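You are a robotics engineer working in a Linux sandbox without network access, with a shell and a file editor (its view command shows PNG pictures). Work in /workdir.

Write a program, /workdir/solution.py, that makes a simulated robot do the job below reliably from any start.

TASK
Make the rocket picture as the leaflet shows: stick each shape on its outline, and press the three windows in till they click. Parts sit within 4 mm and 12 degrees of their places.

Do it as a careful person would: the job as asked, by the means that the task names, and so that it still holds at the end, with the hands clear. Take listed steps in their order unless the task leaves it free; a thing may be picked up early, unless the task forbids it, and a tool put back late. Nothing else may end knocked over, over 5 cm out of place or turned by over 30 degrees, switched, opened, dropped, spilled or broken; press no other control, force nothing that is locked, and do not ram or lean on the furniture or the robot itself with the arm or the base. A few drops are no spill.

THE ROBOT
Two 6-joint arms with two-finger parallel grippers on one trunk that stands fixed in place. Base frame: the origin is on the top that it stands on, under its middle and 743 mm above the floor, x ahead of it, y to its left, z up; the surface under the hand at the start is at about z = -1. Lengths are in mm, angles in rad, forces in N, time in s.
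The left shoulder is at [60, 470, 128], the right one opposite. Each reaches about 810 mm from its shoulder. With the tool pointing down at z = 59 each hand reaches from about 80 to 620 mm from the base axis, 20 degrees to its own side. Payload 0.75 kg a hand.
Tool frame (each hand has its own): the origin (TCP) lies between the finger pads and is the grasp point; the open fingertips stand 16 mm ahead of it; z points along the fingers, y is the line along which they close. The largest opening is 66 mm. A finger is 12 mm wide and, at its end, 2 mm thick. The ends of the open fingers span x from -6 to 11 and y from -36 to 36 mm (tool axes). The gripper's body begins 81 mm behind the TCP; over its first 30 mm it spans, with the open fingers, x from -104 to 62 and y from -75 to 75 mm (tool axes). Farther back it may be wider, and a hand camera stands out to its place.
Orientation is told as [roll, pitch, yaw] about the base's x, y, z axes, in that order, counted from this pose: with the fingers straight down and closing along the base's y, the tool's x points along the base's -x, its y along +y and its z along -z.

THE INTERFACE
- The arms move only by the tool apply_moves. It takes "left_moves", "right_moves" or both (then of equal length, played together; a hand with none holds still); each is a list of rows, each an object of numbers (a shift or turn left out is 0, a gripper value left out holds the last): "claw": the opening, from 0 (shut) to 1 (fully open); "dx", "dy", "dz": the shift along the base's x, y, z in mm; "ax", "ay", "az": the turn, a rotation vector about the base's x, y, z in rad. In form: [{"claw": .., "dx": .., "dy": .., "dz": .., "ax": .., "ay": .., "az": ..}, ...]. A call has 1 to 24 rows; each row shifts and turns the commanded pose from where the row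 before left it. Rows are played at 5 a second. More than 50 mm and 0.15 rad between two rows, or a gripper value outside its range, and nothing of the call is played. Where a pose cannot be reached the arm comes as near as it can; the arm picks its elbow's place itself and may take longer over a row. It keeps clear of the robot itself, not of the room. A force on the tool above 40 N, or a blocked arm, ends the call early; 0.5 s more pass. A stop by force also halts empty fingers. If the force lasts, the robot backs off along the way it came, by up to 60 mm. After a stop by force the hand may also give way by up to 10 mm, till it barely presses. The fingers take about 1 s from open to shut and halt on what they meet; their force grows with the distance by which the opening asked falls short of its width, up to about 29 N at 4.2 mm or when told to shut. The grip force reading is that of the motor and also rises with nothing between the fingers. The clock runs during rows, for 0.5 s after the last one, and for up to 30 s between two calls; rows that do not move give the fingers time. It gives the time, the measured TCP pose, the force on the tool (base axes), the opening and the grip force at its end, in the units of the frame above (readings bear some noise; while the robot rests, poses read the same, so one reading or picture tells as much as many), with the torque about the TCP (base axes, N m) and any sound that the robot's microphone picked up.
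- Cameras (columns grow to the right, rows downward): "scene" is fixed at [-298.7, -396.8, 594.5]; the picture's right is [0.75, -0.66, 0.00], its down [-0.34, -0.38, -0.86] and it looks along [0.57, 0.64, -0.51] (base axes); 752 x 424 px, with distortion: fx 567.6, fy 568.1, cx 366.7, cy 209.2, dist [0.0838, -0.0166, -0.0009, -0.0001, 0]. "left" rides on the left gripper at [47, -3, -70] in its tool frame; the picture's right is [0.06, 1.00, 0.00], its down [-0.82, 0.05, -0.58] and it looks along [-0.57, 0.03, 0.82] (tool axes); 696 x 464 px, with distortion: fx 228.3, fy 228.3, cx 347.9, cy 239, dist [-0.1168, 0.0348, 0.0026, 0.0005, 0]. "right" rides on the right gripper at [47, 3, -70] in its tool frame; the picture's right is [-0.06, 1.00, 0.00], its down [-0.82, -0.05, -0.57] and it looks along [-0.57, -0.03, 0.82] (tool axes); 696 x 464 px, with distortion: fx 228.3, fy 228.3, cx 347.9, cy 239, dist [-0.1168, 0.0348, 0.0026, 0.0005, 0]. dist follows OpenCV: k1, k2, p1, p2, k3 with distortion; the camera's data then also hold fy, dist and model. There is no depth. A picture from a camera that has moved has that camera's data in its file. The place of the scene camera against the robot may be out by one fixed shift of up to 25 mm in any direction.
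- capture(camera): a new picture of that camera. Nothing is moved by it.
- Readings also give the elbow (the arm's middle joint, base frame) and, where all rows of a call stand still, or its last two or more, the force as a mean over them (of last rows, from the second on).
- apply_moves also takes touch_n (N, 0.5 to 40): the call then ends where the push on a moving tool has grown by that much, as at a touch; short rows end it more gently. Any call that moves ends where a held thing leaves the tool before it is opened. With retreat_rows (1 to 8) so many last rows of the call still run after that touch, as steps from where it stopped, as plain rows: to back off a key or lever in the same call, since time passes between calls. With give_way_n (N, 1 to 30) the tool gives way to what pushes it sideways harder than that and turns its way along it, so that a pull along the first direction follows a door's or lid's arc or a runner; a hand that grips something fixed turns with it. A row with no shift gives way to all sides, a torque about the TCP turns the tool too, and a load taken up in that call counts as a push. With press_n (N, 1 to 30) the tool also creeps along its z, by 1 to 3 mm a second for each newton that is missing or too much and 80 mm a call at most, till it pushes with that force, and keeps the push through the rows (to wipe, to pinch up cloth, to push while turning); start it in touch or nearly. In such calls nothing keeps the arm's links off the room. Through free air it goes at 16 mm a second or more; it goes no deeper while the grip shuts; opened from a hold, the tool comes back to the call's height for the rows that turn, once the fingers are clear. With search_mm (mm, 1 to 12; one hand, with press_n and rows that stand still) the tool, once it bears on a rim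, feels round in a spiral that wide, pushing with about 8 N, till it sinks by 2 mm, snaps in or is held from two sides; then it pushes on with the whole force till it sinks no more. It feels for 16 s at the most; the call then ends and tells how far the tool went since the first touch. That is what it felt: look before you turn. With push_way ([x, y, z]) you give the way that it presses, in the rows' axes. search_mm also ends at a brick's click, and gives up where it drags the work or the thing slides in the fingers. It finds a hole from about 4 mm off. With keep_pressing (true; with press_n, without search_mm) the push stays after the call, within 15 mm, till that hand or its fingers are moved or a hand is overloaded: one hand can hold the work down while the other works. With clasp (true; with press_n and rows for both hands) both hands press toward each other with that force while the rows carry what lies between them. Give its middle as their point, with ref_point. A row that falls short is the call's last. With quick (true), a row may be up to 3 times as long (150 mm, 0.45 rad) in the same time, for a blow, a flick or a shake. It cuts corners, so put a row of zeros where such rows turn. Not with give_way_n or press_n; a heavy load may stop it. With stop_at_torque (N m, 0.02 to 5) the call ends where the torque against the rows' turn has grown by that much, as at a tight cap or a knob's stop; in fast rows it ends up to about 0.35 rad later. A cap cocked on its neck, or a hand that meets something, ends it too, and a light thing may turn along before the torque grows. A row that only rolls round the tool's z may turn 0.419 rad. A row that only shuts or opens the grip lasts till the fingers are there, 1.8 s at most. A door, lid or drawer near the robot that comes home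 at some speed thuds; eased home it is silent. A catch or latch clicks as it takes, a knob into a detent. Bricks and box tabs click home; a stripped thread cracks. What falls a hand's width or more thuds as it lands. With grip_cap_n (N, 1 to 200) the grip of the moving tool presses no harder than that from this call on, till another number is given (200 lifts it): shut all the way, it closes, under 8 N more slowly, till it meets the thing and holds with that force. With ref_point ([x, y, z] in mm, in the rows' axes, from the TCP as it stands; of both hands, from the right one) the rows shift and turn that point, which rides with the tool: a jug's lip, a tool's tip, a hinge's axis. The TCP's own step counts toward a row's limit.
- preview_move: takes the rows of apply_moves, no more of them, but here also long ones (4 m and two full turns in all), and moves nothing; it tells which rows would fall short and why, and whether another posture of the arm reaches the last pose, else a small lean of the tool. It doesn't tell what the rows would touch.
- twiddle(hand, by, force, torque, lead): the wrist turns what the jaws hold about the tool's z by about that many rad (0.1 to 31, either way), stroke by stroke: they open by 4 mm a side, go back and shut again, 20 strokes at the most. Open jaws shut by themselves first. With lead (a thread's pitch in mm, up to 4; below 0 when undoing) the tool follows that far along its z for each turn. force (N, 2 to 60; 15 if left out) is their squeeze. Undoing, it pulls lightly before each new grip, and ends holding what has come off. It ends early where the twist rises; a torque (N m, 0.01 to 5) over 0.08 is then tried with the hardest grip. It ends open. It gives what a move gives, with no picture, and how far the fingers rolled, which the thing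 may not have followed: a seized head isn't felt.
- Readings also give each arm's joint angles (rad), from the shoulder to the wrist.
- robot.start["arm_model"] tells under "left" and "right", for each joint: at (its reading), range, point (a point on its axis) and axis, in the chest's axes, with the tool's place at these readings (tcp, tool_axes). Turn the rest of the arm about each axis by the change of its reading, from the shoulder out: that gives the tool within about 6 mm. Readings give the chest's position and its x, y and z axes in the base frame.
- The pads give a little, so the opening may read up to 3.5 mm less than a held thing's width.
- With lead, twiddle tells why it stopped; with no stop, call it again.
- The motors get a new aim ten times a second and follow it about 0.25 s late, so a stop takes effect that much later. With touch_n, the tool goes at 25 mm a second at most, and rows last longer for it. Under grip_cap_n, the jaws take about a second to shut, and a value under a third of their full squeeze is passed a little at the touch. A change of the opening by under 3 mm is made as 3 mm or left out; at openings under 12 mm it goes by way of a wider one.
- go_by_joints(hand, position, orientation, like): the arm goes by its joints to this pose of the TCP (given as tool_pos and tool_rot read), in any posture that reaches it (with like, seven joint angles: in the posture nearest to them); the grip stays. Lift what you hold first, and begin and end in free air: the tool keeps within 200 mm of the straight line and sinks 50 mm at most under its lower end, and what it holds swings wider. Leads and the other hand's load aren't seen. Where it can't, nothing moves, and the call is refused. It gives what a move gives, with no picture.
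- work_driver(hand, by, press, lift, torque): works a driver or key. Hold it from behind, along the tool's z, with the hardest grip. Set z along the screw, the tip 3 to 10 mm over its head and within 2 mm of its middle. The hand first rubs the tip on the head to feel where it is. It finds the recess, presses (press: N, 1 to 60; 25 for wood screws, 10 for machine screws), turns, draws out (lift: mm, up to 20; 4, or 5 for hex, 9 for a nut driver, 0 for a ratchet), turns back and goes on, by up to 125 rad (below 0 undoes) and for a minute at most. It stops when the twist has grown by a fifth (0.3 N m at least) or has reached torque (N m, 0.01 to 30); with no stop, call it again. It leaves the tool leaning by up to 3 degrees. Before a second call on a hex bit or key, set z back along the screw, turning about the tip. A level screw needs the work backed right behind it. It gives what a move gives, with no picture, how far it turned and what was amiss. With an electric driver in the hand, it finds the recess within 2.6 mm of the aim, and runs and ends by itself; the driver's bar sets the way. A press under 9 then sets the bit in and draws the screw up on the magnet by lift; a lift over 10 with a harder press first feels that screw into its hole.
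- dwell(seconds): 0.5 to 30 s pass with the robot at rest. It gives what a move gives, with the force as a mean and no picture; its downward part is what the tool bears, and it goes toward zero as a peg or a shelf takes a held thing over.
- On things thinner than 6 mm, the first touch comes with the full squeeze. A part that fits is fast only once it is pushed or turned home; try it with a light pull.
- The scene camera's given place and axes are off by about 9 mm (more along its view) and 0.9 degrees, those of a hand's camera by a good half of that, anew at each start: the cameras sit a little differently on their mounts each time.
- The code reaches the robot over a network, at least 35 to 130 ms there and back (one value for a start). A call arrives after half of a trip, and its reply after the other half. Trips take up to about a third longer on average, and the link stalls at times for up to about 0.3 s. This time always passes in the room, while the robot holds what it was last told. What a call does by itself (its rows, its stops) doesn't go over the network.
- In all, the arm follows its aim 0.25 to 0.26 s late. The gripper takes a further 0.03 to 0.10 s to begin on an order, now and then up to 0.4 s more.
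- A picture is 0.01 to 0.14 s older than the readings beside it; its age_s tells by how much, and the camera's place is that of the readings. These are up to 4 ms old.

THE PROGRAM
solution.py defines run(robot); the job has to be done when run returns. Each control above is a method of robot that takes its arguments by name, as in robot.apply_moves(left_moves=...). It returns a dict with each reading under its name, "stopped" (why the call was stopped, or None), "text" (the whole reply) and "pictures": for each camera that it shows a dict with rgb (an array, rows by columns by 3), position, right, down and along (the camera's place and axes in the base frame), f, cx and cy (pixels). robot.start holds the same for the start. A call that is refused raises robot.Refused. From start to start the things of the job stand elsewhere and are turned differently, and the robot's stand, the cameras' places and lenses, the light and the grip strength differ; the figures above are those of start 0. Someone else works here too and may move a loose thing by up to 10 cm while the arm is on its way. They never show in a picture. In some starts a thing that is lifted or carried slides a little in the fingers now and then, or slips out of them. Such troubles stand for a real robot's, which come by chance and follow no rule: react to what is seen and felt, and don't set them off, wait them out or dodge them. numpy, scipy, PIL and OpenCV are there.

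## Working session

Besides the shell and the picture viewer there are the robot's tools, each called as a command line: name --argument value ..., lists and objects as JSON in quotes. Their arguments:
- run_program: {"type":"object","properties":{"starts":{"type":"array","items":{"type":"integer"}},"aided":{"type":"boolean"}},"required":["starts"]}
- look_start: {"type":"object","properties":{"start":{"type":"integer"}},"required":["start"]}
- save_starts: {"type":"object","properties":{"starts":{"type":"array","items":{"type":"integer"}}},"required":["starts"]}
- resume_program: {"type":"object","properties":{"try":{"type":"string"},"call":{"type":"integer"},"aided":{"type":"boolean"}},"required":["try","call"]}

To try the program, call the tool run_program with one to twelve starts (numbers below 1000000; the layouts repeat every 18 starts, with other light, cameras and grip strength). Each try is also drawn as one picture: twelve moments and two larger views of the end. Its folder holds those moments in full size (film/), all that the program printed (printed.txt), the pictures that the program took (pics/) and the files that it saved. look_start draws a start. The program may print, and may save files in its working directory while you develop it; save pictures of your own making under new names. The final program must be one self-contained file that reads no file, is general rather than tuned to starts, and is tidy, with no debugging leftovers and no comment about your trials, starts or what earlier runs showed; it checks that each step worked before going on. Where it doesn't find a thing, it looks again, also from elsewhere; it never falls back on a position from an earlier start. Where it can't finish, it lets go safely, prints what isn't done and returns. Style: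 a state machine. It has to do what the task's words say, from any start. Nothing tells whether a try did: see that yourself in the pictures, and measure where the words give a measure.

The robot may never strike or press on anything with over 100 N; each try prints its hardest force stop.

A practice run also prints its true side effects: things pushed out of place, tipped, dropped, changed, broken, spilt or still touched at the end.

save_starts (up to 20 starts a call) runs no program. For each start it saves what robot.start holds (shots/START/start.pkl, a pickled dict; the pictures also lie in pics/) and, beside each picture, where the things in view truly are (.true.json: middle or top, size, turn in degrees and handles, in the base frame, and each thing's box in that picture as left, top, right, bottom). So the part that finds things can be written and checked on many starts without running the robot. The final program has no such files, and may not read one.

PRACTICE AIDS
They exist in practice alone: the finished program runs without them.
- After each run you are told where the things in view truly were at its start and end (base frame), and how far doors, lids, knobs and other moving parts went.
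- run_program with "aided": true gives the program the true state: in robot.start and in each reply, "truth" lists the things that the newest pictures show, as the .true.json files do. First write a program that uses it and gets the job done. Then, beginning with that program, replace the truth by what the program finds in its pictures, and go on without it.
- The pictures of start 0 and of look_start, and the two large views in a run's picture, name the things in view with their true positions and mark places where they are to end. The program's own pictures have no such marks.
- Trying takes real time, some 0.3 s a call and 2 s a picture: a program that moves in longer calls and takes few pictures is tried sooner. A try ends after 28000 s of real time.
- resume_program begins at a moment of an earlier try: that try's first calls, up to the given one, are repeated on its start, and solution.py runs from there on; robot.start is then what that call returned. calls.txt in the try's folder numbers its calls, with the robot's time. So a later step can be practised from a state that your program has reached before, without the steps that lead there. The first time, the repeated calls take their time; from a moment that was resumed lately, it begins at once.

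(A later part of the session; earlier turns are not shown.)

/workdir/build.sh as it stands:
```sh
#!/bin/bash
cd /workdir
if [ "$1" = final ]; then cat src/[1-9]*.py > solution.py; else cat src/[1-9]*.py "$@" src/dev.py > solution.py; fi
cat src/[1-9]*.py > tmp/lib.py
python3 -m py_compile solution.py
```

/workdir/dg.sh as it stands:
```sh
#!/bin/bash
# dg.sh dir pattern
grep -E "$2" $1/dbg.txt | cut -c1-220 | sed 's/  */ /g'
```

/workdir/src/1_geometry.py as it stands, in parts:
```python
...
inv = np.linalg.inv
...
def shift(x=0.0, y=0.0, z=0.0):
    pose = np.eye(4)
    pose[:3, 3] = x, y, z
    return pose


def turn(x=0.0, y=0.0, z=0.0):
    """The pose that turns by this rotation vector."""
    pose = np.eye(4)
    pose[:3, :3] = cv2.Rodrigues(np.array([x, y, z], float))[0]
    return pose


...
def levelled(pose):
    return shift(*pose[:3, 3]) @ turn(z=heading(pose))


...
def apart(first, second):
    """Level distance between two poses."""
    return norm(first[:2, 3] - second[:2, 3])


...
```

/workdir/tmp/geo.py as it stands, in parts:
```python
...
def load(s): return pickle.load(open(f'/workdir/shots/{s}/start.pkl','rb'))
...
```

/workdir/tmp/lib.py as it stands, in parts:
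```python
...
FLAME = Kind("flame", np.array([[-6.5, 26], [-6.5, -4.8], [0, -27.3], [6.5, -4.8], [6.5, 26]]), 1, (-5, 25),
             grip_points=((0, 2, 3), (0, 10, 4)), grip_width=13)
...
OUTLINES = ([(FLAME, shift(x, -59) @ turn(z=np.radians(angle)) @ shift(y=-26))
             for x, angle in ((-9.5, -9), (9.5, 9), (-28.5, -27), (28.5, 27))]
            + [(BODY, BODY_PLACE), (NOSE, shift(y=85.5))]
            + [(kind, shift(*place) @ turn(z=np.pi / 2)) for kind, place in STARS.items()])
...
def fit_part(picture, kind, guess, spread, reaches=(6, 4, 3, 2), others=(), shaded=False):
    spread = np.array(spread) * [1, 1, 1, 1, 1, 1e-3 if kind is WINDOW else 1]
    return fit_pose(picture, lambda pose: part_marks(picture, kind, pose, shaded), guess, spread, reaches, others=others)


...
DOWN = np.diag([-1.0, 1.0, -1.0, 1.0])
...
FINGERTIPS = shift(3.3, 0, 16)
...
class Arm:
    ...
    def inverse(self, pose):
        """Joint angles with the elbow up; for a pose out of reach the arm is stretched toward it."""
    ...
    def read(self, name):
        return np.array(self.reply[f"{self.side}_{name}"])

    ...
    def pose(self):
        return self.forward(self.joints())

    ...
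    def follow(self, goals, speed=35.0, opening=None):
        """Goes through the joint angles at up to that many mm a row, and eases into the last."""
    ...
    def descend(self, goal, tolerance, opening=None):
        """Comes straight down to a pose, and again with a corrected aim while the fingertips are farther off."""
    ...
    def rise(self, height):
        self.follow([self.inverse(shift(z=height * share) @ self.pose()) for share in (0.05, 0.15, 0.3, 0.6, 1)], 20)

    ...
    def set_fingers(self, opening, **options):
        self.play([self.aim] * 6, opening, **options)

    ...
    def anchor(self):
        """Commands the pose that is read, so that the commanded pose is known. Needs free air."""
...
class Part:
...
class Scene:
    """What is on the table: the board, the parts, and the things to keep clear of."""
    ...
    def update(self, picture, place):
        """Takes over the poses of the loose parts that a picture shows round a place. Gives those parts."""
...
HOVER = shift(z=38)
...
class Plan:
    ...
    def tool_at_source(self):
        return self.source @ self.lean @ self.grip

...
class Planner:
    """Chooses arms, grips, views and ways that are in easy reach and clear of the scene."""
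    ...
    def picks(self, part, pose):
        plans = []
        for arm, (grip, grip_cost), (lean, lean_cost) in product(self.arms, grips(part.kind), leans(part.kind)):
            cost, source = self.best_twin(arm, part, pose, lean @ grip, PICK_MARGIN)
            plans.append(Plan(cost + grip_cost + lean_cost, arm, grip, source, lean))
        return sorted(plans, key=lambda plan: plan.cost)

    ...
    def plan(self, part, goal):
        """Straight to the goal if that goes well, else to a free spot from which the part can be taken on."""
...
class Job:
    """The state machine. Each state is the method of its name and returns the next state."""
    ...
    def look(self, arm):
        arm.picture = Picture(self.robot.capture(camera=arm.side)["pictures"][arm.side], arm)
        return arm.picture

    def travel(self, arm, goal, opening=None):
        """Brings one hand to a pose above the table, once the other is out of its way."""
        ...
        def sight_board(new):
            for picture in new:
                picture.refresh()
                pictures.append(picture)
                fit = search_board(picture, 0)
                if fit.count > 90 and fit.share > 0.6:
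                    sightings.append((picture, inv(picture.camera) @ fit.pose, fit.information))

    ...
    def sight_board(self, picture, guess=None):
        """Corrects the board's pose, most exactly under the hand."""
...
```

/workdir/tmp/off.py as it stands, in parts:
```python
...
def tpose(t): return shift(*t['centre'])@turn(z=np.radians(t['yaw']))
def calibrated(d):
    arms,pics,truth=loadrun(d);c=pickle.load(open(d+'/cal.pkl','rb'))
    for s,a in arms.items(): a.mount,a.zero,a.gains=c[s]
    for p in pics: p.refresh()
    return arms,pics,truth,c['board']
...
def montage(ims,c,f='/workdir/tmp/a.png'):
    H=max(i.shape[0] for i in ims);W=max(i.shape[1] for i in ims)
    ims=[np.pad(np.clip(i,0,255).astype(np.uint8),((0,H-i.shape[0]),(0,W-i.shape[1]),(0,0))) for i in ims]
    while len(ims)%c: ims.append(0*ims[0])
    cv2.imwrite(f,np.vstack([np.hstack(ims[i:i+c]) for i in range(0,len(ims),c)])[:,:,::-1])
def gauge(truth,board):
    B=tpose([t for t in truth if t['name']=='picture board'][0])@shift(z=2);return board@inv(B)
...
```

```bash
cd /workdir && rng(){ ./dg.sh runs/$1 '.' | awk -v a=$2 -v b=$3 '{n=substr($1,2)+0} n>=a&&n<=b' | cut -c1-150; }; rng 023_start35 384 409; echo; rng 023_start31 346 446 | grep -vE 'travel|seen|CHOOSE|crossing|INSPECT|CARRY|CHECK'
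```

```text
[384] plans [(6.0, True)]
[384] INSPECT pink star
[385] travel [-1.12 0.13 -1.46 0.08 0.46 -0.31]
[386] seen pink star [-0.2 -0.26 -0.14 0.11 0.02 0.23] 0.74
[386] seen blue star [ 0.72 -2.6 0.65 -0.03 -0.4 -0.06] 0.94
[387] travel [-2.07 -0.52 -0.66 0.27 0.48 -0.01]
[388] seen pink star [ 0.17 -0.2 0.78 -0.01 -0.02 -0.11] 0.92
[388] seen blue star [-0.06 -0.54 0.18 -0.18 -0.14 -0.47] 0.82
[388] crossing [ 0.01 0.02 -0.08] 0.02 0.6
[388] PICK pink star
[389] descend [-1.13 -0.04 -0.99]
[390] grip 31.2 19.3 0.4
[391] CARRY pink star
[393] travel [-0.74 1.51 1.62 0.17 -0.22 -0.09]
[394] held [0.45 0.84 0.98 0.05 0.02 7.91] 50 1.0 30.4
[394] board [ 0.24 -0.26 0.02 -0.16 -0.03 0.09] 102 0.91
[394] STICK pink star
[395] descend [-0.45 0.03 -0.36]
[395] line [-0.11 -0.95]
[396] line [0.11 0.09]
[397] lower 4.3 2 [-2.28 5.76 4.9 ] [-1.29 0.35 -3.39]
[398] lower 0 4 [-0.77 2.02 6.13] [ 0.15 -0.21 0. ]
[399] >> {'stopped': 'stopped in row 6 (left hand): the held thing left the tool; the commanded pose is now the measured one', 'stopped in row 6 (left
[399] !! stopped stopped in row 6 (left hand): the held thing left the tool; the commanded pose is now the measured one
[399] RECOVER pink star
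[401] PUT_BACK pink star
[403] travel [-1.7 0.23 -0.26 0.04 0.44 -0.1 ]
[403] LAY_DOWN pink star
[404] descend [-1.67 0.35 1.42]
[405] lower 2.6 2 [-0.42 0.88 0.78] [-1.9 0.38 -2.05]
[406] lower 0 4 [-0.73 0.24 1.99] [-0.11 0.01 -0.69]
[407] lower 0 0 [-0.6 -0.22 -0.31] [-1.39 0.3 0.68]
[409] SEARCH pink star

[348] held [-0.01 -0.36 0.07 -0.24 0.09 -0.98] 75 1.0 52.5
[348] board [-0.37 -0.54 0.11 -0.02 0.04 -0.18] 126 0.97
[348] STICK nose
[349] descend [ 0.45 1.92 -0.56]
[349] line [-0.83 1.05]
[350] line [-0.52 1.47]
[351] line [ 0.32 -0.59]
[352] lower 5.8 2 [-0.34 0.57 2.33] [-0.19 0.3 -6.87]
[353] lower 0 4 [-2.71 3.59 3.83] [-0.13 0.27 -0.38]
[354] lower 0 10 [-0.33 1.26 12.82] [-0.11 0. -1.1 ]
[354] landed [ 0.08 0.2 -2.54]
[355] lower 0 0 [-0.54 0.98 -0.27] [-1.28 0.9 0.63]
[359] board [-0.58 -1.74 0.17 -0.03 0.04 0.16] 133 0.99
[359] placed [ 3.27 -0.67 -0.12] 0.3 75 0.75 0.0 nose
[360] plans [(13.9, True)]
[364] PICK nose
[365] descend [-0.1 0.69 -0.06]
[366] grip 52.5 19.7 0.0
[369] held [-0.03 0.71 -0.05 -0.01 -0.03 -0.1 ] 75 1.0 52.5
[369] board [ 0.69 -0.18 0.12 -0.03 0.06 -0.17] 120 0.96
[369] STICK nose
[370] descend [0.17 1.54 0.2 ]
[370] line [-1.2 0.78]
[371] line [-0.75 -0.82]
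[372] line [-0.26 0.94]
[373] line [ 0.89 -0.9 ]
[374] line [-0.29 0.84]
[375] line [0.8 0.31]
[376] lower 1.3 2 [ 0.67 -0.7 0.88] [ 1.07 0.62 -1.88]
[377] lower 0 4 [ 0.84 -1.05 6.22] [-0.55 0.78 -1.08]
[378] lower 0 4 [-2.11 2.67 4.41] [0. 0. 0.]
[379] lower 0 10 [ 1.16 -0.71 13.26] [ 0. -0.18 -0.29]
[379] landed [-0.07 0.68 -1.94]
[380] lower 0 0 [-0.28 0.67 0.49] [-0.03 0.1 0.2 ]
[384] board [ 0.09 0.05 -0.05 -0.04 0.07 -0.01] 131 0.98
[384] placed [-0.88 -1.23 -0.11] 0.3 75 0.75 0.0 nose
[384] TICK_OFF nose
[385] plans [(0.0, True)]
[389] PICK pink star
[390] descend [-1.12 -0.61 -0.19]
[391] grip 30.7 20.5 0.0
[394] held [ 0.19 -0.47 -0.02 0.11 0.01 -2.2 ] 45 1.0 30.7
[394] board [ 0.44 0.29 0.26 -0.13 -0.02 0.13] 63 0.97
[394] STICK pink star
[395] descend [ 0.19 0.61 -1.35]
[395] line [ 0.78 -0.52]
[396] line [-0.23 -0.39]
[397] lower 6.5 2 [-1.45 2.85 2.12] [-0.89 1.27 -7.25]
[398] lower 0 4 [ 1.47 -2.19 8.52] [ 0.1 -0.1 -0.1]
[399] lower 0 10 [-1.44 3.07 11.36] [-0.1 -0.1 -0.1]
[399] landed [-0.01 0.21 -0.99]
[400] lower 0 0 [ 2.15 -3.9 1.94] [ 0.1 -0. 0.1]
[404] board [ 0.29 0.16 0.01 -0.11 -0.03 -0.03] 106 0.98
[404] placed [-0.38 0.62 0. ] 0.1 54 0.92 0.0 pink star
[404] TICK_OFF pink star
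[405] plans [(3.6, True)]
[409] PICK green star
[410] descend [-0.1 -1.29 -1.24]
[411] grip 31.3 17.7 0.4
[414] held [ 0.41 0.5 0.91 0.1 0.04 -1.36] 44 1.0 31.3
[414] board [-0.57 0.19 0.25 -0.11 -0. -0.32] 86 0.93
[414] STICK green star
[415] descend [-1.36 -0.44 0.37]
[415] line [-0.76 -1.33]
[416] line [1.03 0.23]
[417] line [-0.2 0.49]
[418] lower 3.9 2 [-1.1 0.33 3.26] [-0.8 0.71 -5.01]
[419] lower 0 4 [-0.67 0.58 5.96] [-0.01 0.1 -0.1 ]
[420] lower 0 10 [-1.95 1.13 12.39] [ 0.06 -0.09 -0.17]
[420] landed [ 0.02 -0.62 -1.41]
[421] lower 0 0 [-0.09 0.56 1.37] [0.01 0.15 0.25]
[425] board [-0.23 -0.19 0.43 -0.06 -0. 0.04] 106 0.97
[425] placed [-1.45 -0.21 -0.05] 0.3 62 0.91 0.0 green star
[425] TICK_OFF green star
[426] plans [(0.8, True)]
[430] PICK blue star
[431] descend [-1. -0.53 0.19]
[432] grip 31.0 21.9 0.2
[435] held [ 0.27 -0.16 0.47 -0.01 -0.01 -1.01] 41 0.93 31.0
[435] board [ 0.67 0.15 -1.36 -0.03 -0.05 0.38] 66 1.0
[435] STICK blue star
[436] descend [-0.26 -0.99 -1.43]
[436] line [ 0.49 -2.05]
[437] line [-0.84 -0.32]
[438] line [ 0.3 -0.26]
[439] lower 4.8 2 [-2.46 3.29 2.41] [-1.48 1.94 -5.55]
[440] lower 0 4 [-2.16 2.93 5.72] [-0.04 -0.14 -0.13]
[441] lower 0 10 [-0.6 0.71 12.89] [ 0.1 -0.3 -0.1]
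[441] landed [-1.15 0.94 -1. ]
[442] lower 0 0 [ 2.1 -2.85 0.4 ] [ 1. -1.93 0.66]
[446] board [ 0.78 0.21 0.14 0.01 -0.02 -0.09] 64 1.0
[446] placed [-1.15 0.36 0.01] 0.0 59 0.94 0.0 blue star
[446] TICK_OFF blue star
```

```bash
cd /workdir/tmp && cat > q31.py <<'E'
from off import *
d='/workdir/runs/023_start35'
log=pickle.load(open(d+'/log.pkl','rb'))
for l in log[393:413]:
    r=l['r']
    if 'left_tool_pos' in r: print(l['n'],l['call'],r['time'],r['left_tool_pos'],r['left_opening'],r['left_finger_force'],r['left_wrist_force'],r.get('heard'))
    if l['call']=='capture': print([(t['name'][:5],t['centre'],t['yaw'],t['tilt']) for t in r['truth'] if t['name'][0] in 'psr'])
print([t for t in log[394]['r']['truth']][:3])
ims=[cv2.imdecode(log[n]['png'],1) for n in (394,412)];montage(ims,2)
E
timeout 100 python3 q31.py; ls ../runs | tr '\n' ' '; ls e*.py -la | awk '{print $5,$9}' | tr '\n' ' '
```

```text
393 apply_moves 825.8 [306.0, -11.3, 50.7] 30.4 17.0 [1.6, -5.0, -0.1] None
[('pictu', [331.0, 73.0, 1.0], -86.0, 0), ('rocke', [337.0, 74.0, 8.0], 94.0, 0), ('star ', [372.0, -89.0, 4.0], 163.0, 0), ('star ', [312.0, 430.0, 3.0], -51.0, 0), ('star ', [326.0, -237.0, 4.0], 31.0, 0), ('star ', [315.0, -1.0, 35.0], -150.0, 5)]
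395 apply_moves 828.5 [302.3, -9.5, 29.0] 30.4 17.5 [-0.2, -1.1, -0.4] None
396 apply_moves 830.7 [302.0, -10.4, 28.4] 30.4 17.0 [-0.1, -0.3, -0.8] None
397 apply_moves 832.7 [300.9, -10.1, 25.0] 30.4 17.4 [-2.5, 5.1, 5.8] None
398 apply_moves 834.7 [301.0, -10.3, 25.0] 30.4 17.0 [-0.9, 2.4, 5.5] None
399 apply_moves 836.9 [300.9, -10.9, 22.3] 21.3 19.6 [-0.2, -0.1, 3.4] None
400 apply_moves 839.2 [302.9, -15.9, 56.1] 21.3 18.8 [0.9, -0.4, 0.0] None
401 go_by_joints 840.0 [302.4, -14.8, 50.8] 21.3 19.0 [-0.4, -0.5, 2.5] None
402 apply_moves 845.5 [319.4, 352.7, 64.2] 21.1 18.8 [3.6, -2.2, -1.1] None
403 apply_moves 848.9 [216.8, 437.2, 51.4] 21.1 19.1 [2.2, -0.4, -0.7] None
404 apply_moves 851.9 [219.5, 434.0, 16.1] 21.1 18.8 [1.4, -0.7, -1.8] None
405 apply_moves 853.9 [217.8, 434.4, 13.9] 21.1 19.0 [-0.5, 1.5, -0.1] None
406 apply_moves 855.9 [217.7, 434.4, 13.2] 21.1 18.7 [-0.3, 0.5, 2.6] None
407 apply_moves 857.9 [216.4, 434.8, 13.8] 21.1 18.9 [-1.7, -0.1, 0.3] None
408 apply_moves 859.8 [217.0, 435.2, 13.5] 36.1 0.1 [0.3, -0.5, -0.4] None
409 apply_moves 862.2 [216.4, 436.7, 51.5] 36.1 0.0 [-2.8, 0.2, -0.4] None
410 apply_moves 865.8 [408.6, 304.7, 240.6] 66.0 0.1 [1.7, -1.1, 0.2] None
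411 apply_moves 867.4 [408.6, 304.7, 240.6] 66.0 0.0 [1.2, 0.1, 1.2] None
[('pictu', [333.0, 72.0, 1.0], -82.0, 0), ('rocke', [338.0, 73.0, 8.0], 95.0, 0), ('star ', [372.0, -89.0, 4.0], 163.0, 0), ('star ', [312.0, 430.0, 3.0], -51.0, 0), ('star ', [326.0, -237.0, 4.0], 31.0, 0), ('star ', [197.0, 435.0, 3.0], 6.0, 0)]
[{'name': 'picture board', 'centre': [331.0, 73.0, 1.0], 'size': [200.0, 270.0, 4.0], 'yaw': -86.0, 'tilt': 0, 'foot_top_z': [-1.0, 3.0]}, {'name': 'rocket body', 'centre': [337.0, 74.0, 8.0], 'size': [54.0, 120.0, 10.0], 'yaw': 94.0, 'tilt': 0, 'foot_top_z': [3.0, 13.0]}, {'name': 'nose cone', 'centre': [414.0, 71.0, 8.0], 'size': [54.0, 46.0, 10.0], 'yaw': 153.0, 'tilt': 0, 'foot_top_z': [3.0, 13.0]}]
002_start7 003_start7 004_start14 004_start7 005_start11 006_start1 006_start11 006_start13 007_start18 008_start19 008_start20 008_start21 008_start24 008_start25 008_start26 008_start28 008_start32 008_start33 008_start34 008_start35 008_start36 009_start18 010_start18 011_start18 012_start18 013_start18 014_start18 015_start18 015_start19 016_start18 016_start19 017_start20 017_start21 017_start22 017_start23 017_start24 017_start25 018_start21 018_start23 019_start25 019_start26 019_start27 019_start28 019_start29 019_start30 020_start26 021_start26 022_start26 022_start31 022_start32 022_start33 022_start34 022_start35 023_start26 023_start31 023_start32 023_start33 023_start34 023_start35 1354 e1.py 1715 e2.py 994 e20.py 1418 e21.py 201 e22.py 1100 e3.py 943 e4.py 4426 e5.py 4099 e6.py 4469 e7.py 1110 e8.py 
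```

View /workdir/tmp/a.png

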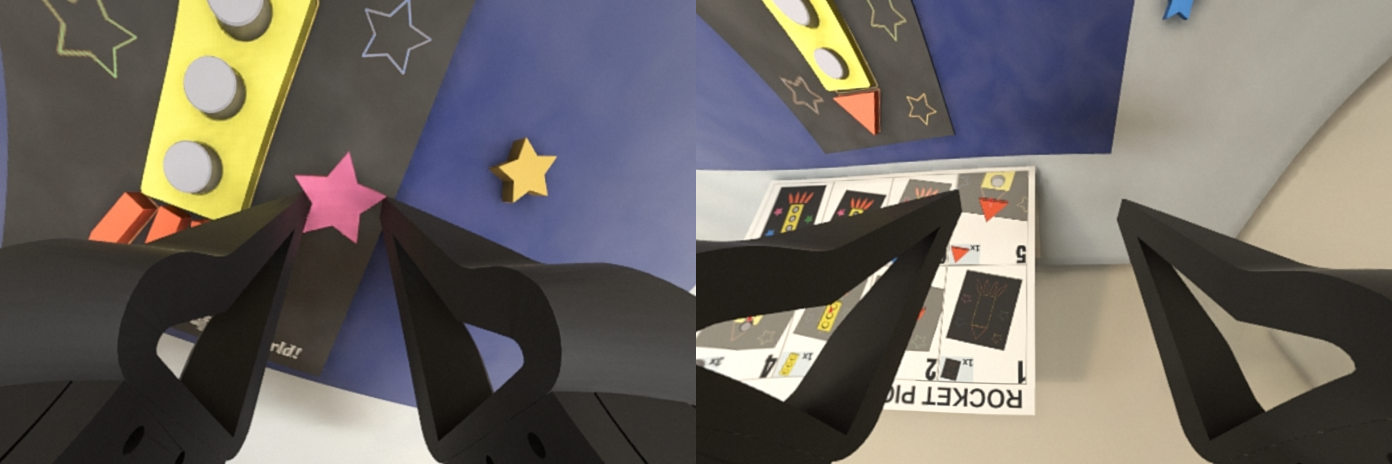

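```bash
cd /workdir && cat tmp/e8.py; cut -c1-200 tmp/e7.py | tail -25; for d in 011 012 013 014; do echo $d; head -c 900 runs/${d}_start18/printed.txt; done; cat start0/pics/000_scene.true.json 2>/dev/null | head -c 600
```

```text
_N=[0]
def _stick(self):
    arm, tool = self.arm, self.plan.goal @ inv(self.held)
    arm.descend(self.plan.goal @ shift(0, 0, 4) @ inv(self.held), 3)
    k=_N[0];_N[0]+=1;d=fingertips(arm.pose())[2] - fingertips(tool)[2]
    if k==0: arm.lower(d-2,.01)
    if k==1: arm.lower(d,.01);arm.lower(0,1)
    if k==2: arm.lower(d,2);arm.lower(0,3)
    if k==3: arm.touch_down(tool);arm.lower(0,10)
    self.let_go();arm.set_fingers(66)
    def tr(tag):
        T=self.robot.capture(camera=arm.side)['truth'];print(k,tag,[(t['name'][:3],*t['centre'],t['yaw']) for t in T if t['name'][:3]=='pic' or t['name'][0]=='f' and norm(np.array(t['centre'][:2])-self.part.pose[:2,3])<18])
    tr('before')
    g=self.plan.goal;side=[-1,1,-1,1][k];t=g@shift(side*14,-6,3)@turn(z=heading(self.plan.grip@DOWN))@DOWN@inv(FINGERTIPS)
    arm.set_fingers(0);arm.descend(t,3);w=g[:3,0]*-side
    arm.follow([arm.inverse(shift(*(w*9))@t)],2);arm.follow([arm.inverse(shift(*(w*3))@t)],2);arm.rise(38);arm.set_fingers(66);tr('after')
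    self.sight_board(self.look(arm))
    return State.TICK_OFF if k<3 else State.DONE
Job.stick=_stick
def run(robot):
    import pickle;robot.start['pictures']['right']=robot.start['pictures']['left']
    job=Job(robot);c=pickle.loads(bytes.fromhex(CAL))
    for a in job.arms: a.mount,a.zero,a.gains=c[a.side];a.drawn_mount=c[a.side+'d']
    a=job.arms[0];a.anchor();board=c['board']
    def tr(tag):
        r=robot.capture(camera='left');dbg(tag,' '.join(t['name'][:1]+str([int(v) for v in t['centre']+[t['yaw']]]) for t in r['truth'] if t['name'][:3] in WATCH));return Picture(r['pictures']['left']
    a.follow([a.inverse(shift(*(board@shift(y=8))[:2,3],70)@DOWN)])
    WATCH=('win','pic')
    p=tr('start');f=fit_part(p,BODY,board@shift(y=9),[3,3,1,.005,.005,.1],(10,6,4,2,2));body=levelled(f.pose);dbg(f.share)


    tool=shift(*(body@shift(0,0,30))[:3,3])@DOWN@inv(FINGERTIPS);rng=np.random.default_rng(1)
    a.follow([a.inverse(tool)])
    def vis():
        p=job.look(a);f=fit_part(p,BODY,body,[3,3,1,.01,.01,.1],(6,4,2,2),others=[(WINDOW,body@shift(0,y,7)) for y in SOCKETS]);return (body@inv(f.pose)@p.tool@FINGERTIPS)[:3,3],(p.tool@FINGERTIPS)[:3
    for name,back,shares in(('all',[12,-20,15,14,14,14],(1,1,.6,.3,.1,0,0)),('allfast',[12,-20,15,14,14,14],(1,1,.4,0,0)),('wrist',[0,0,0,14,14,0],(1,1,.6,.3,.1,0,0)),('wristfast',[0,0,0,14,14,0],(1,0
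        back=np.array(back)/1e3;E=[]
        a.follow([a.inverse(shift(z=10)@tool),a.inverse(tool)]);
        for k in range(8):
            q=a.inverse(tool)+rng.uniform(-3e-3,3e-3,6)*(back!=0);way=-np.sign(back)
            a.play([a.forward(q-a.zero+back*s+a.lag(q,way*(-1 if s==1 else 1)*(name!='wristdither'))) for s in shares]+[a.forward(q-a.zero+a.lag(q,0))])
            g=(a.forward(q)@FINGERTIPS)[:3,3];v,pt=vis();r=(a.pose()@FINGERTIPS)[:3,3];E.append(np.r_[r-g,v-g,v-r,v-pt])
        dbg(name,'mean',np.mean(E,0)[:6],'sd read/vis/vis-read/vis-pic',np.std(E,0))
CAL='800495ef040000000000007d94288c046c656674948c166e756d70792e5f636f72652e6d756c74696172726179948c0c5f7265636f6e7374727563749493948c056e756d7079948c076e6461727261799493944b0085944301629487945294284b0
011
012
013
014
```

```bash
cd /workdir/tmp && cat > mkres.py <<'E'
"""mkres.py rundir > prelude for resumed experiments: resumed_job(robot) gives a calibrated Job"""
import sys;import off;off.NMAX=60
from off import *
d=sys.argv[1];arms,pics,truth,board=calibrated(d);A=list(arms.values());sc=Scene(board,pics[:14],A)
L=lambda a:'np.array(%r)'%(np.asarray(a).round(6).tolist(),)
print('\ndef resumed_job(robot):')
print("    for s in ('left','right'): robot.start.setdefault('pictures',{})[s]=robot.capture(camera=s)['pictures'][s]")
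print("    robot.start['arm_model']=%r"%(A[0].robot.start['arm_model'],))
print("    robot.start.update({k:v for k,v in robot.dwell(seconds=0.5).items() if k!='pictures'})")
print("    job=Job(robot)")
for i,a in enumerate(A): print(f"    a=job.arms[{i}];a.mount={L(a.mount)};a.drawn_mount={L(a.drawn_mount)};a.zero={L(a.zero)};a.gains={L(a.gains)}.astype(np.float32);a.anchor()")
print(f"    sc=job.scene=Scene.__new__(Scene);sc.board={L(board)};sc.floor={float(sc.floor)};sc.mat={L(sc.mat)};sc.ahead={L(sc.ahead)};sc.loose=[];sc.stuck=[]")
print("    sc.blocks=["+','.join(f'({L(p)},{i},{t})' for p,i,t in sc.blocks)+"]")
print(f"    job.planner=Planner(sc,job.arms);job.G={L(gauge(truth,board))}")
print("    return job")
print("def tpose(t): return shift(*t['centre'])@turn(z=np.radians(t['yaw']))")
E
timeout 100 python3 mkres.py ../runs/023_start35 > r35.py; cat > e23.py <<'E'
def run(robot):
    job=resumed_job(robot);sc=job.scene;a=job.arms[0]
    def tr(tag):
        T=robot.capture(camera='scene')['truth']+robot.capture(camera='left')['truth']
        b=[t for t in T if 'board' in t['name']][0];B=tpose(b);P={}
        for t in T:
            if t['name'][0] in 'nfr':
                r=inv(B)@tpose(t)@shift(y={'n':-7.75}.get(t['name'][0],0));P[min(range(6),key=lambda k:apart(OUTLINES[k][1],r))]=(t,B@r)
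        print(tag,b['centre'],b['yaw'],b['tilt'],'|',' '.join(f"{k}:{[int(v) for v in P[k][0]['centre']+[P[k][0]['yaw']]]}" for k in sorted(P)))
        sc.board=job.G@B@shift(z=2);return {k:job.G@p@shift(z=-5) for k,(t,p) in P.items()}
    P=tr('start')
    for k in (0,1,2,3,4):
        part=job.part=Part(OUTLINES[k][0],P[k]);sc.stuck=[Part(OUTLINES[j][0],inv(sc.board)@P[j]) for j in P if j!=k];sc.loose=[part]
        job.plan=plan=[p for p in job.planner.picks(part,part.pose) if p.arm is a][0]
        job.travel(a,HOVER@plan.tool_at_source(),66);job.sight_board(job.look(a));
        fit=fit_part(a.picture,part.kind,plan.source,[3,3,1,.01,.01,.1]);plan.source=levelled(fit.pose)
        a.descend(plan.tool_at_source(),2,part.kind.grip_width+9);a.set_fingers(0,grip_cap_n=22);tr(f'{k} gripped')
        w=sc.board[:3,0]*(7 if k%2 else -7);a.follow([a.inverse(shift(*w)@a.pose())],1.5);tr(f'{k} dragged')
        a.set_fingers(part.kind.grip_width+4);a.rise(38);a.set_fingers(66);P.update(tr(f'{k} released'))
E
cd ..; ./build.sh tmp/r35.py tmp/e23.py
```

```text
(no output)
```

resume_program --try "023_start35" --call 384 --aided true

```text
start 35: the program ran to its end; ended at 914 s after 81 calls; force stops 0; side effects: none; picture: runs/024_start35/film.png
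truly, at the start (base frame, mm): picture board middle [336.0, 72.0, 1.0], turned -86.0 degrees; rocket body middle [307.0, 287.0, 4.0], turned 16.0 degrees; nose cone middle [454.0, -116.0, 4.0], turned 123.0 degrees; flame shape middle [179.0, 279.0, 4.0], turned -173.0 degrees; flame shape middle [396.0, 411.0, 4.0], turned 2.0 degrees; flame shape middle [289.0, -152.0, 4.0], turned 39.0 degrees; flame shape middle [128.0, -184.0, 3.0], turned 165.0 degrees; star shape middle [372.0, -89.0, 4.0], turned 163.0 degrees; star shape middle [312.0, 430.0, 3.0], turned -51.0 degrees; star shape middle [326.0, -237.0, 4.0], turned 31.0 degrees; star shape middle [205.0, 430.0, 3.0], turned 0.0 degrees; window disc middle [93.0, 57.0, 4.0], turned 123.0 degrees; window disc middle [134.0, 129.0, 4.0], turned -134.0 degrees; window disc middle [415.0, -198.0, 6.0], turned -21.0 degrees; letter tile middle [273.0, -337.0, 25.0], turned -86.0 degrees; letter tile middle [358.0, -330.0, 25.0], turned -86.0 degrees
truly, at the end (base frame, mm): picture board middle [331.0, 73.0, 1.0], turned -86.0 degrees; rocket body middle [336.0, 79.0, 8.0], turned 94.0 degrees; nose cone middle [414.0, 70.0, 8.0], turned 153.0 degrees; flame shape middle [246.0, 89.0, 8.0], turned -96.0 degrees; flame shape middle [245.0, 118.0, 8.0], turned -112.0 degrees; flame shape middle [248.0, 50.0, 8.0], turned -77.0 degrees; flame shape middle [251.0, 25.0, 8.0], turned -59.0 degrees; star shape middle [372.0, -89.0, 4.0], turned 163.0 degrees; star shape middle [312.0, 430.0, 3.0], turned -51.0 degrees; star shape middle [326.0, -237.0, 4.0], turned 31.0 degrees; star shape middle [205.0, 430.0, 3.0], turned 0.0 degrees; window disc middle [336.0, 79.0, 16.0], turned 42.0 degrees; window disc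 middle [298.0, 76.0, 16.0], turned -100.0 degrees; window disc middle [374.0, 82.0, 16.0], turned 42.0 degrees; letter tile middle [283.0, -460.0, 25.0], turned -86.0 degrees; letter tile middle [367.0, -454.0, 25.0], turned -86.0 degrees
, 82, 8, -94] 1:[249, 54, 8, -78] 2:[246, 109, 8, -113] 3:[252, 27, 8, -59] 4:[337, 74, 8, 94] 5:[414, 71, 8, 153]
0 dragged [331.0, 73.0, 1.0] -86.0 0 | 0:[246, 88, 9, -94] 1:[249, 54, 8, -78] 2:[246, 109, 8, -112] 3:[252, 27, 8, -59] 4:[337, 74, 8, 94] 5:[414, 71, 8, 153]
0 released [331.0, 73.0, 1.0] -86.0 0 | 0:[246, 90, 8, -96] 1:[249, 54, 8, -78] 2:[246, 112, 8, -112] 3:[252, 27, 8, -59] 4:[337, 74, 8, 94] 5:[414, 71, 8, 153]
1 gripped [331.0, 73.0, 1.0] -86.0 0 | 0:[246, 89, 8, -96] 1:[248, 54, 8, -78] 2:[246, 111, 8, -112] 3:[252, 27, 8, -59] 4:[337, 74, 8, 94] 5:[414, 71, 8, 153]
1 dragged [331.0, 73.0, 1.0] -86.0 0 | 0:[246, 89, 8, -95] 1:[249, 50, 8, -77] 2:[246, 111, 8, -112] 3:[252, 26, 8, -59] 4:[337, 73, 8, 94] 5:[414, 70, 8, 153]
1 released [331.0, 73.0, 1.0] -86.0 0 | 0:[246, 89, 8, -95] 1:[249, 49, 8, -77] 2:[246, 111, 8, -112] 3:[252, 26, 8, -59] 4:[337, 73, 8, 94] 5:[414, 70, 8, 153]
2 gripped [331.0, 73.0, 1.0] -86.0 0 | 0:[246, 89, 8, -95] 1:[249, 49, 8, -77] 2:[248, 111, 10, -112] 3:[252, 26, 8, -59] 4:[337, 73, 8, 94] 5:[414, 70, 8, 153]
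2 dragged [331.0, 73.0, 1.0] -86.0 0 | 0:[246, 89, 8, -95] 1:[249, 49, 8, -77] 2:[245, 117, 10, -112] 3:[252, 26, 8, -59] 4:[337, 73, 8, 94] 5:[414, 70, 8, 153]
2 released [331.0, 73.0, 1.0] -86.0 0 | 0:[246, 89, 8, -95] 1:[249, 49, 8, -77] 2:[245, 118, 8, -112] 3:[252, 26, 8, -59] 4:[337, 73, 8, 94] 5:[414, 70, 8, 153]
3 gripped [331.0, 73.0, 1.0] -86.0 0 | 0:[246, 89, 8, -96] 1:[248, 50, 8, -78] 2:[245, 118, 8, -112] 3:[252, 28, 8, -59] 4:[337, 74, 8, 94] 5:[414, 71, 8, 153]
3 dragged [331.0, 72.0, 1.0] -86.0 0 | 0:[246, 88, 8, -96] 1:[249, 49, 8, -77] 2:[245, 117, 8, -112] 3:[252, 23, 9, -59] 4:[337, 72, 8, 94] 5:[414, 69, 8, 153]
3 released [331.0, 72.0, 1.0] -86.0 0 | 0:[246, 88, 8, -96] 1:[249, 49, 8, -77] 2:[245, 117, 8, -112] 3:[252, 23, 8, -59] 4:[337, 72, 8, 94] 5:[414, 69, 8, 153]
4 gripped [331.0, 71.0, 1.0] -86.0 0 | 0:[246, 87, 8, -95] 1:[249, 48, 8, -77] 2:[246, 116, 8, -112] 3:[252, 23, 8, -59] 4:[337, 73, 8, 94] 5:[415, 69, 8, 153]
4 dragged [331.0, 73.0, 1.0] -86.0 0 | 0:[246, 89, 8, -96] 1:[248, 50, 8, -77] 2:[245, 118, 8, -112] 3:[251, 25, 8, -59] 4:[336, 79, 9, 94] 5:[414, 70, 8, 153]
4 released [331.0, 73.0, 1.0] -86.0 0 | 0:[246, 89, 8, -96] 1:[248, 50, 8, -77] 2:[245, 118, 8, -112] 3:[251, 25, 8, -59] 4:[336, 79, 8, 94] 5:[414, 70, 8, 153]
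JUDGE 3/13 r6.2/0!! n2.4/1 f8.4/1!! f10.6/1!! f3.6/0 f2.2/0 s101.3/33!! s286.5/35!! s240.5/27!! s314.1/14!! w6.2/15!! w5.9/15!! w6.5/15!!
```

```bash
cd /workdir/tmp && python3 - <<'E'
s=open('e23.py').read();i=s.index('    for k in (0,1,2,3,4)')
s=s[:i]+'''    for k,x,y in ((0,-14,-12),(1,14,-12),(2,-15,-4),(3,15,-4),(4,-36,19),(5,-26,0)):
        g=sc.board@OUTLINES[k][1];t=g@shift(x,y,3)@turn(z=np.pi/2)@DOWN@inv(FINGERTIPS)
        job.travel(a,HOVER@t,66);job.part=Part(FLAME,shift(0,0,-99));job.sight_board(job.look(a));g=sc.board@OUTLINES[k][1];t=g@shift(x,y,4)@turn(z=np.pi/2)@DOWN@inv(FINGERTIPS)
        a.set_fingers(0);a.descend(t,2);w=g[:3,0]*-np.sign(x);tr(f'{k} before')
        a.follow([a.inverse(shift(*(w*12))@t)],1.5);tr(f'{k} pushed');a.follow([a.inverse(shift(*(w*5))@t)],2);a.rise(38);a.set_fingers(66);tr(f'{k} after ')
'''
open('e24.py','w').write(s)
E
cd ..; ./build.sh tmp/r35.py tmp/e24.py
```

```text
(no output)
```

resume_program --try "023_start35" --call 384 --aided true

```text
start 35: the program ran to its end; ended at 931 s after 92 calls; force stops 0; side effects: none; picture: runs/025_start35/film.png
truly, at the start (base frame, mm): picture board middle [336.0, 72.0, 1.0], turned -86.0 degrees; rocket body middle [307.0, 287.0, 4.0], turned 16.0 degrees; nose cone middle [454.0, -116.0, 4.0], turned 123.0 degrees; flame shape middle [179.0, 279.0, 4.0], turned -173.0 degrees; flame shape middle [396.0, 411.0, 4.0], turned 2.0 degrees; flame shape middle [289.0, -152.0, 4.0], turned 39.0 degrees; flame shape middle [128.0, -184.0, 3.0], turned 165.0 degrees; star shape middle [372.0, -89.0, 4.0], turned 163.0 degrees; star shape middle [312.0, 430.0, 3.0], turned -51.0 degrees; star shape middle [326.0, -237.0, 4.0], turned 31.0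 degrees; star shape middle [205.0, 430.0, 3.0], turned 0.0 degrees; window disc middle [93.0, 57.0, 4.0], turned 123.0 degrees; window disc middle [134.0, 129.0, 4.0], turned -134.0 degrees; window disc middle [415.0, -198.0, 6.0], turned -21.0 degrees; letter tile middle [273.0, -337.0, 25.0], turned -86.0 degrees; letter tile middle [358.0, -330.0, 25.0], turned -86.0 degrees
truly, at the end (base frame, mm): picture board middle [334.0, 56.0, 1.0], turned -86.0 degrees; rocket body middle [340.0, 56.0, 8.0], turned 94.0 degrees; nose cone middle [417.0, 54.0, 8.0], turned 153.0 degrees; flame shape middle [249.0, 91.0, 8.0], turned -113.0 degrees; star shape middle [372.0, -89.0, 4.0], turned 163.0 degrees; star shape middle [312.0, 430.0, 3.0], turned -51.0 degrees; star shape middle [326.0, -237.0, 4.0], turned 31.0 degrees; star shape middle [205.0, 430.0, 3.0], turned 0.0 degrees; window disc middle [340.0, 56.0, 16.0], turned 42.0 degrees; window disc middle [378.0, 59.0, 16.0], turned 41.0 degrees; letter tile middle [283.0, -460.0, 25.0], turned -86.0 degrees; letter tile middle [367.0, -454.0, 25.0], turned -86.0 degrees; letter tile middle [278.0, -399.0, 25.0], turned -86.0 degrees; letter tile middle [362.0, -392.0, 25.0], turned -86.0 degrees; leaflet middle [606.0, 94.0, 130.0], turned -86.0 degrees; letter tile middle [273.0, -337.0, 25.0], turned -86.0 degrees
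5, 8, -96] 1:[250, 48, 8, -77] 2:[246, 102, 8, -112] 3:[254, 21, 8, -58] 4:[338, 69, 8, 95] 5:[416, 67, 8, 154]
0 after  [332.0, 68.0, 1.0] -85.0 0 | 0:[247, 75, 8, -96] 1:[250, 48, 8, -77] 2:[246, 102, 8, -112] 3:[254, 21, 8, -58] 4:[338, 69, 8, 95] 5:[416, 67, 8, 154]
1 before [332.0, 68.0, 1.0] -85.0 0 | 0:[247, 75, 8, -96] 1:[250, 48, 8, -77] 2:[246, 102, 8, -112] 3:[254, 21, 8, -58] 4:[338, 69, 8, 95] 5:[416, 67, 8, 154]
1 pushed [332.0, 70.0, 1.0] -85.0 0 | 0:[247, 77, 8, -96] 1:[250, 50, 8, -77] 2:[246, 104, 8, -112] 3:[253, 23, 8, -58] 4:[338, 71, 8, 95] 5:[415, 68, 8, 154]
1 after  [332.0, 70.0, 1.0] -85.0 0 | 0:[247, 77, 8, -97] 1:[249, 50, 8, -77] 2:[246, 104, 8, -112] 3:[253, 23, 8, -58] 4:[338, 71, 8, 95] 5:[415, 68, 8, 154]
2 before [332.0, 70.0, 1.0] -85.0 0 | 0:[247, 77, 8, -97] 1:[249, 50, 8, -77] 2:[246, 104, 8, -112] 3:[253, 23, 8, -58] 4:[338, 71, 8, 95] 5:[415, 68, 8, 154]
2 pushed [332.0, 65.0, 1.0] -84.0 0 | 0:[247, 70, 8, -95] 1:[250, 43, 8, -76] 2:[246, 98, 8, -111] 3:[254, 16, 8, -57] 4:[338, 66, 8, 96] 5:[415, 65, 8, 155]
2 after  [332.0, 65.0, 1.0] -84.0 0 | 0:[247, 70, 8, -95] 1:[250, 43, 8, -76] 2:[246, 97, 8, -111] 3:[254, 16, 8, -57] 4:[338, 66, 8, 96] 5:[415, 65, 8, 155]
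3 before [332.0, 65.0, 1.0] -84.0 0 | 0:[247, 70, 8, -95] 1:[250, 43, 8, -76] 2:[246, 97, 8, -111] 3:[254, 16, 8, -57] 4:[338, 66, 8, 96] 5:[415, 65, 8, 155]
3 pushed [331.0, 66.0, 1.0] -85.0 0 | 0:[246, 72, 8, -96] 1:[249, 45, 8, -76] 2:[245, 99, 8, -111] 3:[253, 18, 8, -58] 4:[337, 67, 8, 95] 5:[414, 65, 8, 155]
3 after  [331.0, 66.0, 1.0] -85.0 0 | 0:[246, 72, 8, -96] 1:[249, 45, 8, -76] 2:[245, 99, 8, -111] 3:[253, 18, 8, -58] 4:[337, 67, 8, 95] 5:[414, 65, 8, 155]
4 before [331.0, 66.0, 1.0] -85.0 0 | 0:[246, 72, 8, -96] 1:[249, 45, 8, -76] 2:[245, 99, 8, -111] 3:[253, 18, 8, -58] 4:[337, 67, 8, 95] 5:[414, 65, 8, 155]
4 pushed [333.0, 62.0, 1.0] -85.0 0 | 2:[247, 95, 8, -112] 4:[339, 62, 8, 95] 5:[416, 61, 8, 154]
4 after  [333.0, 62.0, 1.0] -85.0 0 | 0:[248, 68, 8, -96] 1:[251, 41, 8, -77] 2:[247, 95, 8, -112] 3:[255, 14, 8, -58] 4:[339, 62, 8, 95] 5:[416, 61, 8, 154]
5 before [333.0, 62.0, 1.0] -85.0 0 | 2:[247, 95, 8, -112] 4:[339, 62, 8, 95] 5:[416, 61, 8, 154]
5 pushed [334.0, 56.0, 1.0] -86.0 0 | 2:[249, 92, 8, -113] 4:[340, 57, 8, 94] 5:[417, 54, 8, 153]
5 after  [334.0, 56.0, 1.0] -86.0 0 | 2:[249, 91, 8, -113] 4:[340, 56, 8, 94] 5:[417, 54, 8, 153]
JUDGE 5/13 r2.1/0 n1.6/1 f0.6/0 s86.2/33!! s303.7/35!! s223.4/27!! s330.8/14!! w2.1/15 w1.9/15
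```

```bash
cd /workdir; grep -v after runs/025_start35/printed.txt | sed 's/\.0//g; s/, / /g'
```

```text
start [331 73 1] -86 0 | 0:[246 81 8 -97] 2:[246 109 8 -113] 4:[337 74 8 94] 5:[414 71 8 153]
0 before [331 73 1] -86 0 | 0:[246 81 8 -97] 1:[249 54 8 -78] 2:[246 109 8 -113] 3:[252 27 8 -59] 4:[337 74 8 94] 5:[414 71 8 153]
0 pushed [332 68 1] -85 0 | 0:[247 75 8 -96] 1:[250 48 8 -77] 2:[246 102 8 -112] 3:[254 21 8 -58] 4:[338 69 8 95] 5:[416 67 8 154]
1 before [332 68 1] -85 0 | 0:[247 75 8 -96] 1:[250 48 8 -77] 2:[246 102 8 -112] 3:[254 21 8 -58] 4:[338 69 8 95] 5:[416 67 8 154]
1 pushed [332 70 1] -85 0 | 0:[247 77 8 -96] 1:[250 50 8 -77] 2:[246 104 8 -112] 3:[253 23 8 -58] 4:[338 71 8 95] 5:[415 68 8 154]
2 before [332 70 1] -85 0 | 0:[247 77 8 -97] 1:[249 50 8 -77] 2:[246 104 8 -112] 3:[253 23 8 -58] 4:[338 71 8 95] 5:[415 68 8 154]
2 pushed [332 65 1] -84 0 | 0:[247 70 8 -95] 1:[250 43 8 -76] 2:[246 98 8 -111] 3:[254 16 8 -57] 4:[338 66 8 96] 5:[415 65 8 155]
3 before [332 65 1] -84 0 | 0:[247 70 8 -95] 1:[250 43 8 -76] 2:[246 97 8 -111] 3:[254 16 8 -57] 4:[338 66 8 96] 5:[415 65 8 155]
3 pushed [331 66 1] -85 0 | 0:[246 72 8 -96] 1:[249 45 8 -76] 2:[245 99 8 -111] 3:[253 18 8 -58] 4:[337 67 8 95] 5:[414 65 8 155]
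4 before [331 66 1] -85 0 | 0:[246 72 8 -96] 1:[249 45 8 -76] 2:[245 99 8 -111] 3:[253 18 8 -58] 4:[337 67 8 95] 5:[414 65 8 155]
4 pushed [333 62 1] -85 0 | 2:[247 95 8 -112] 4:[339 62 8 95] 5:[416 61 8 154]
5 before [333 62 1] -85 0 | 2:[247 95 8 -112] 4:[339 62 8 95] 5:[416 61 8 154]
5 pushed [334 56 1] -86 0 | 2:[249 92 8 -113] 4:[340 57 8 94] 5:[417 54 8 153]
JUDGE 5/13 r2.1/0 n1.6/1 f0.6/0 s86.2/33!! s303.7/35!! s223.4/27!! s330.8/14!! w2.1/15 w1.9/15
```

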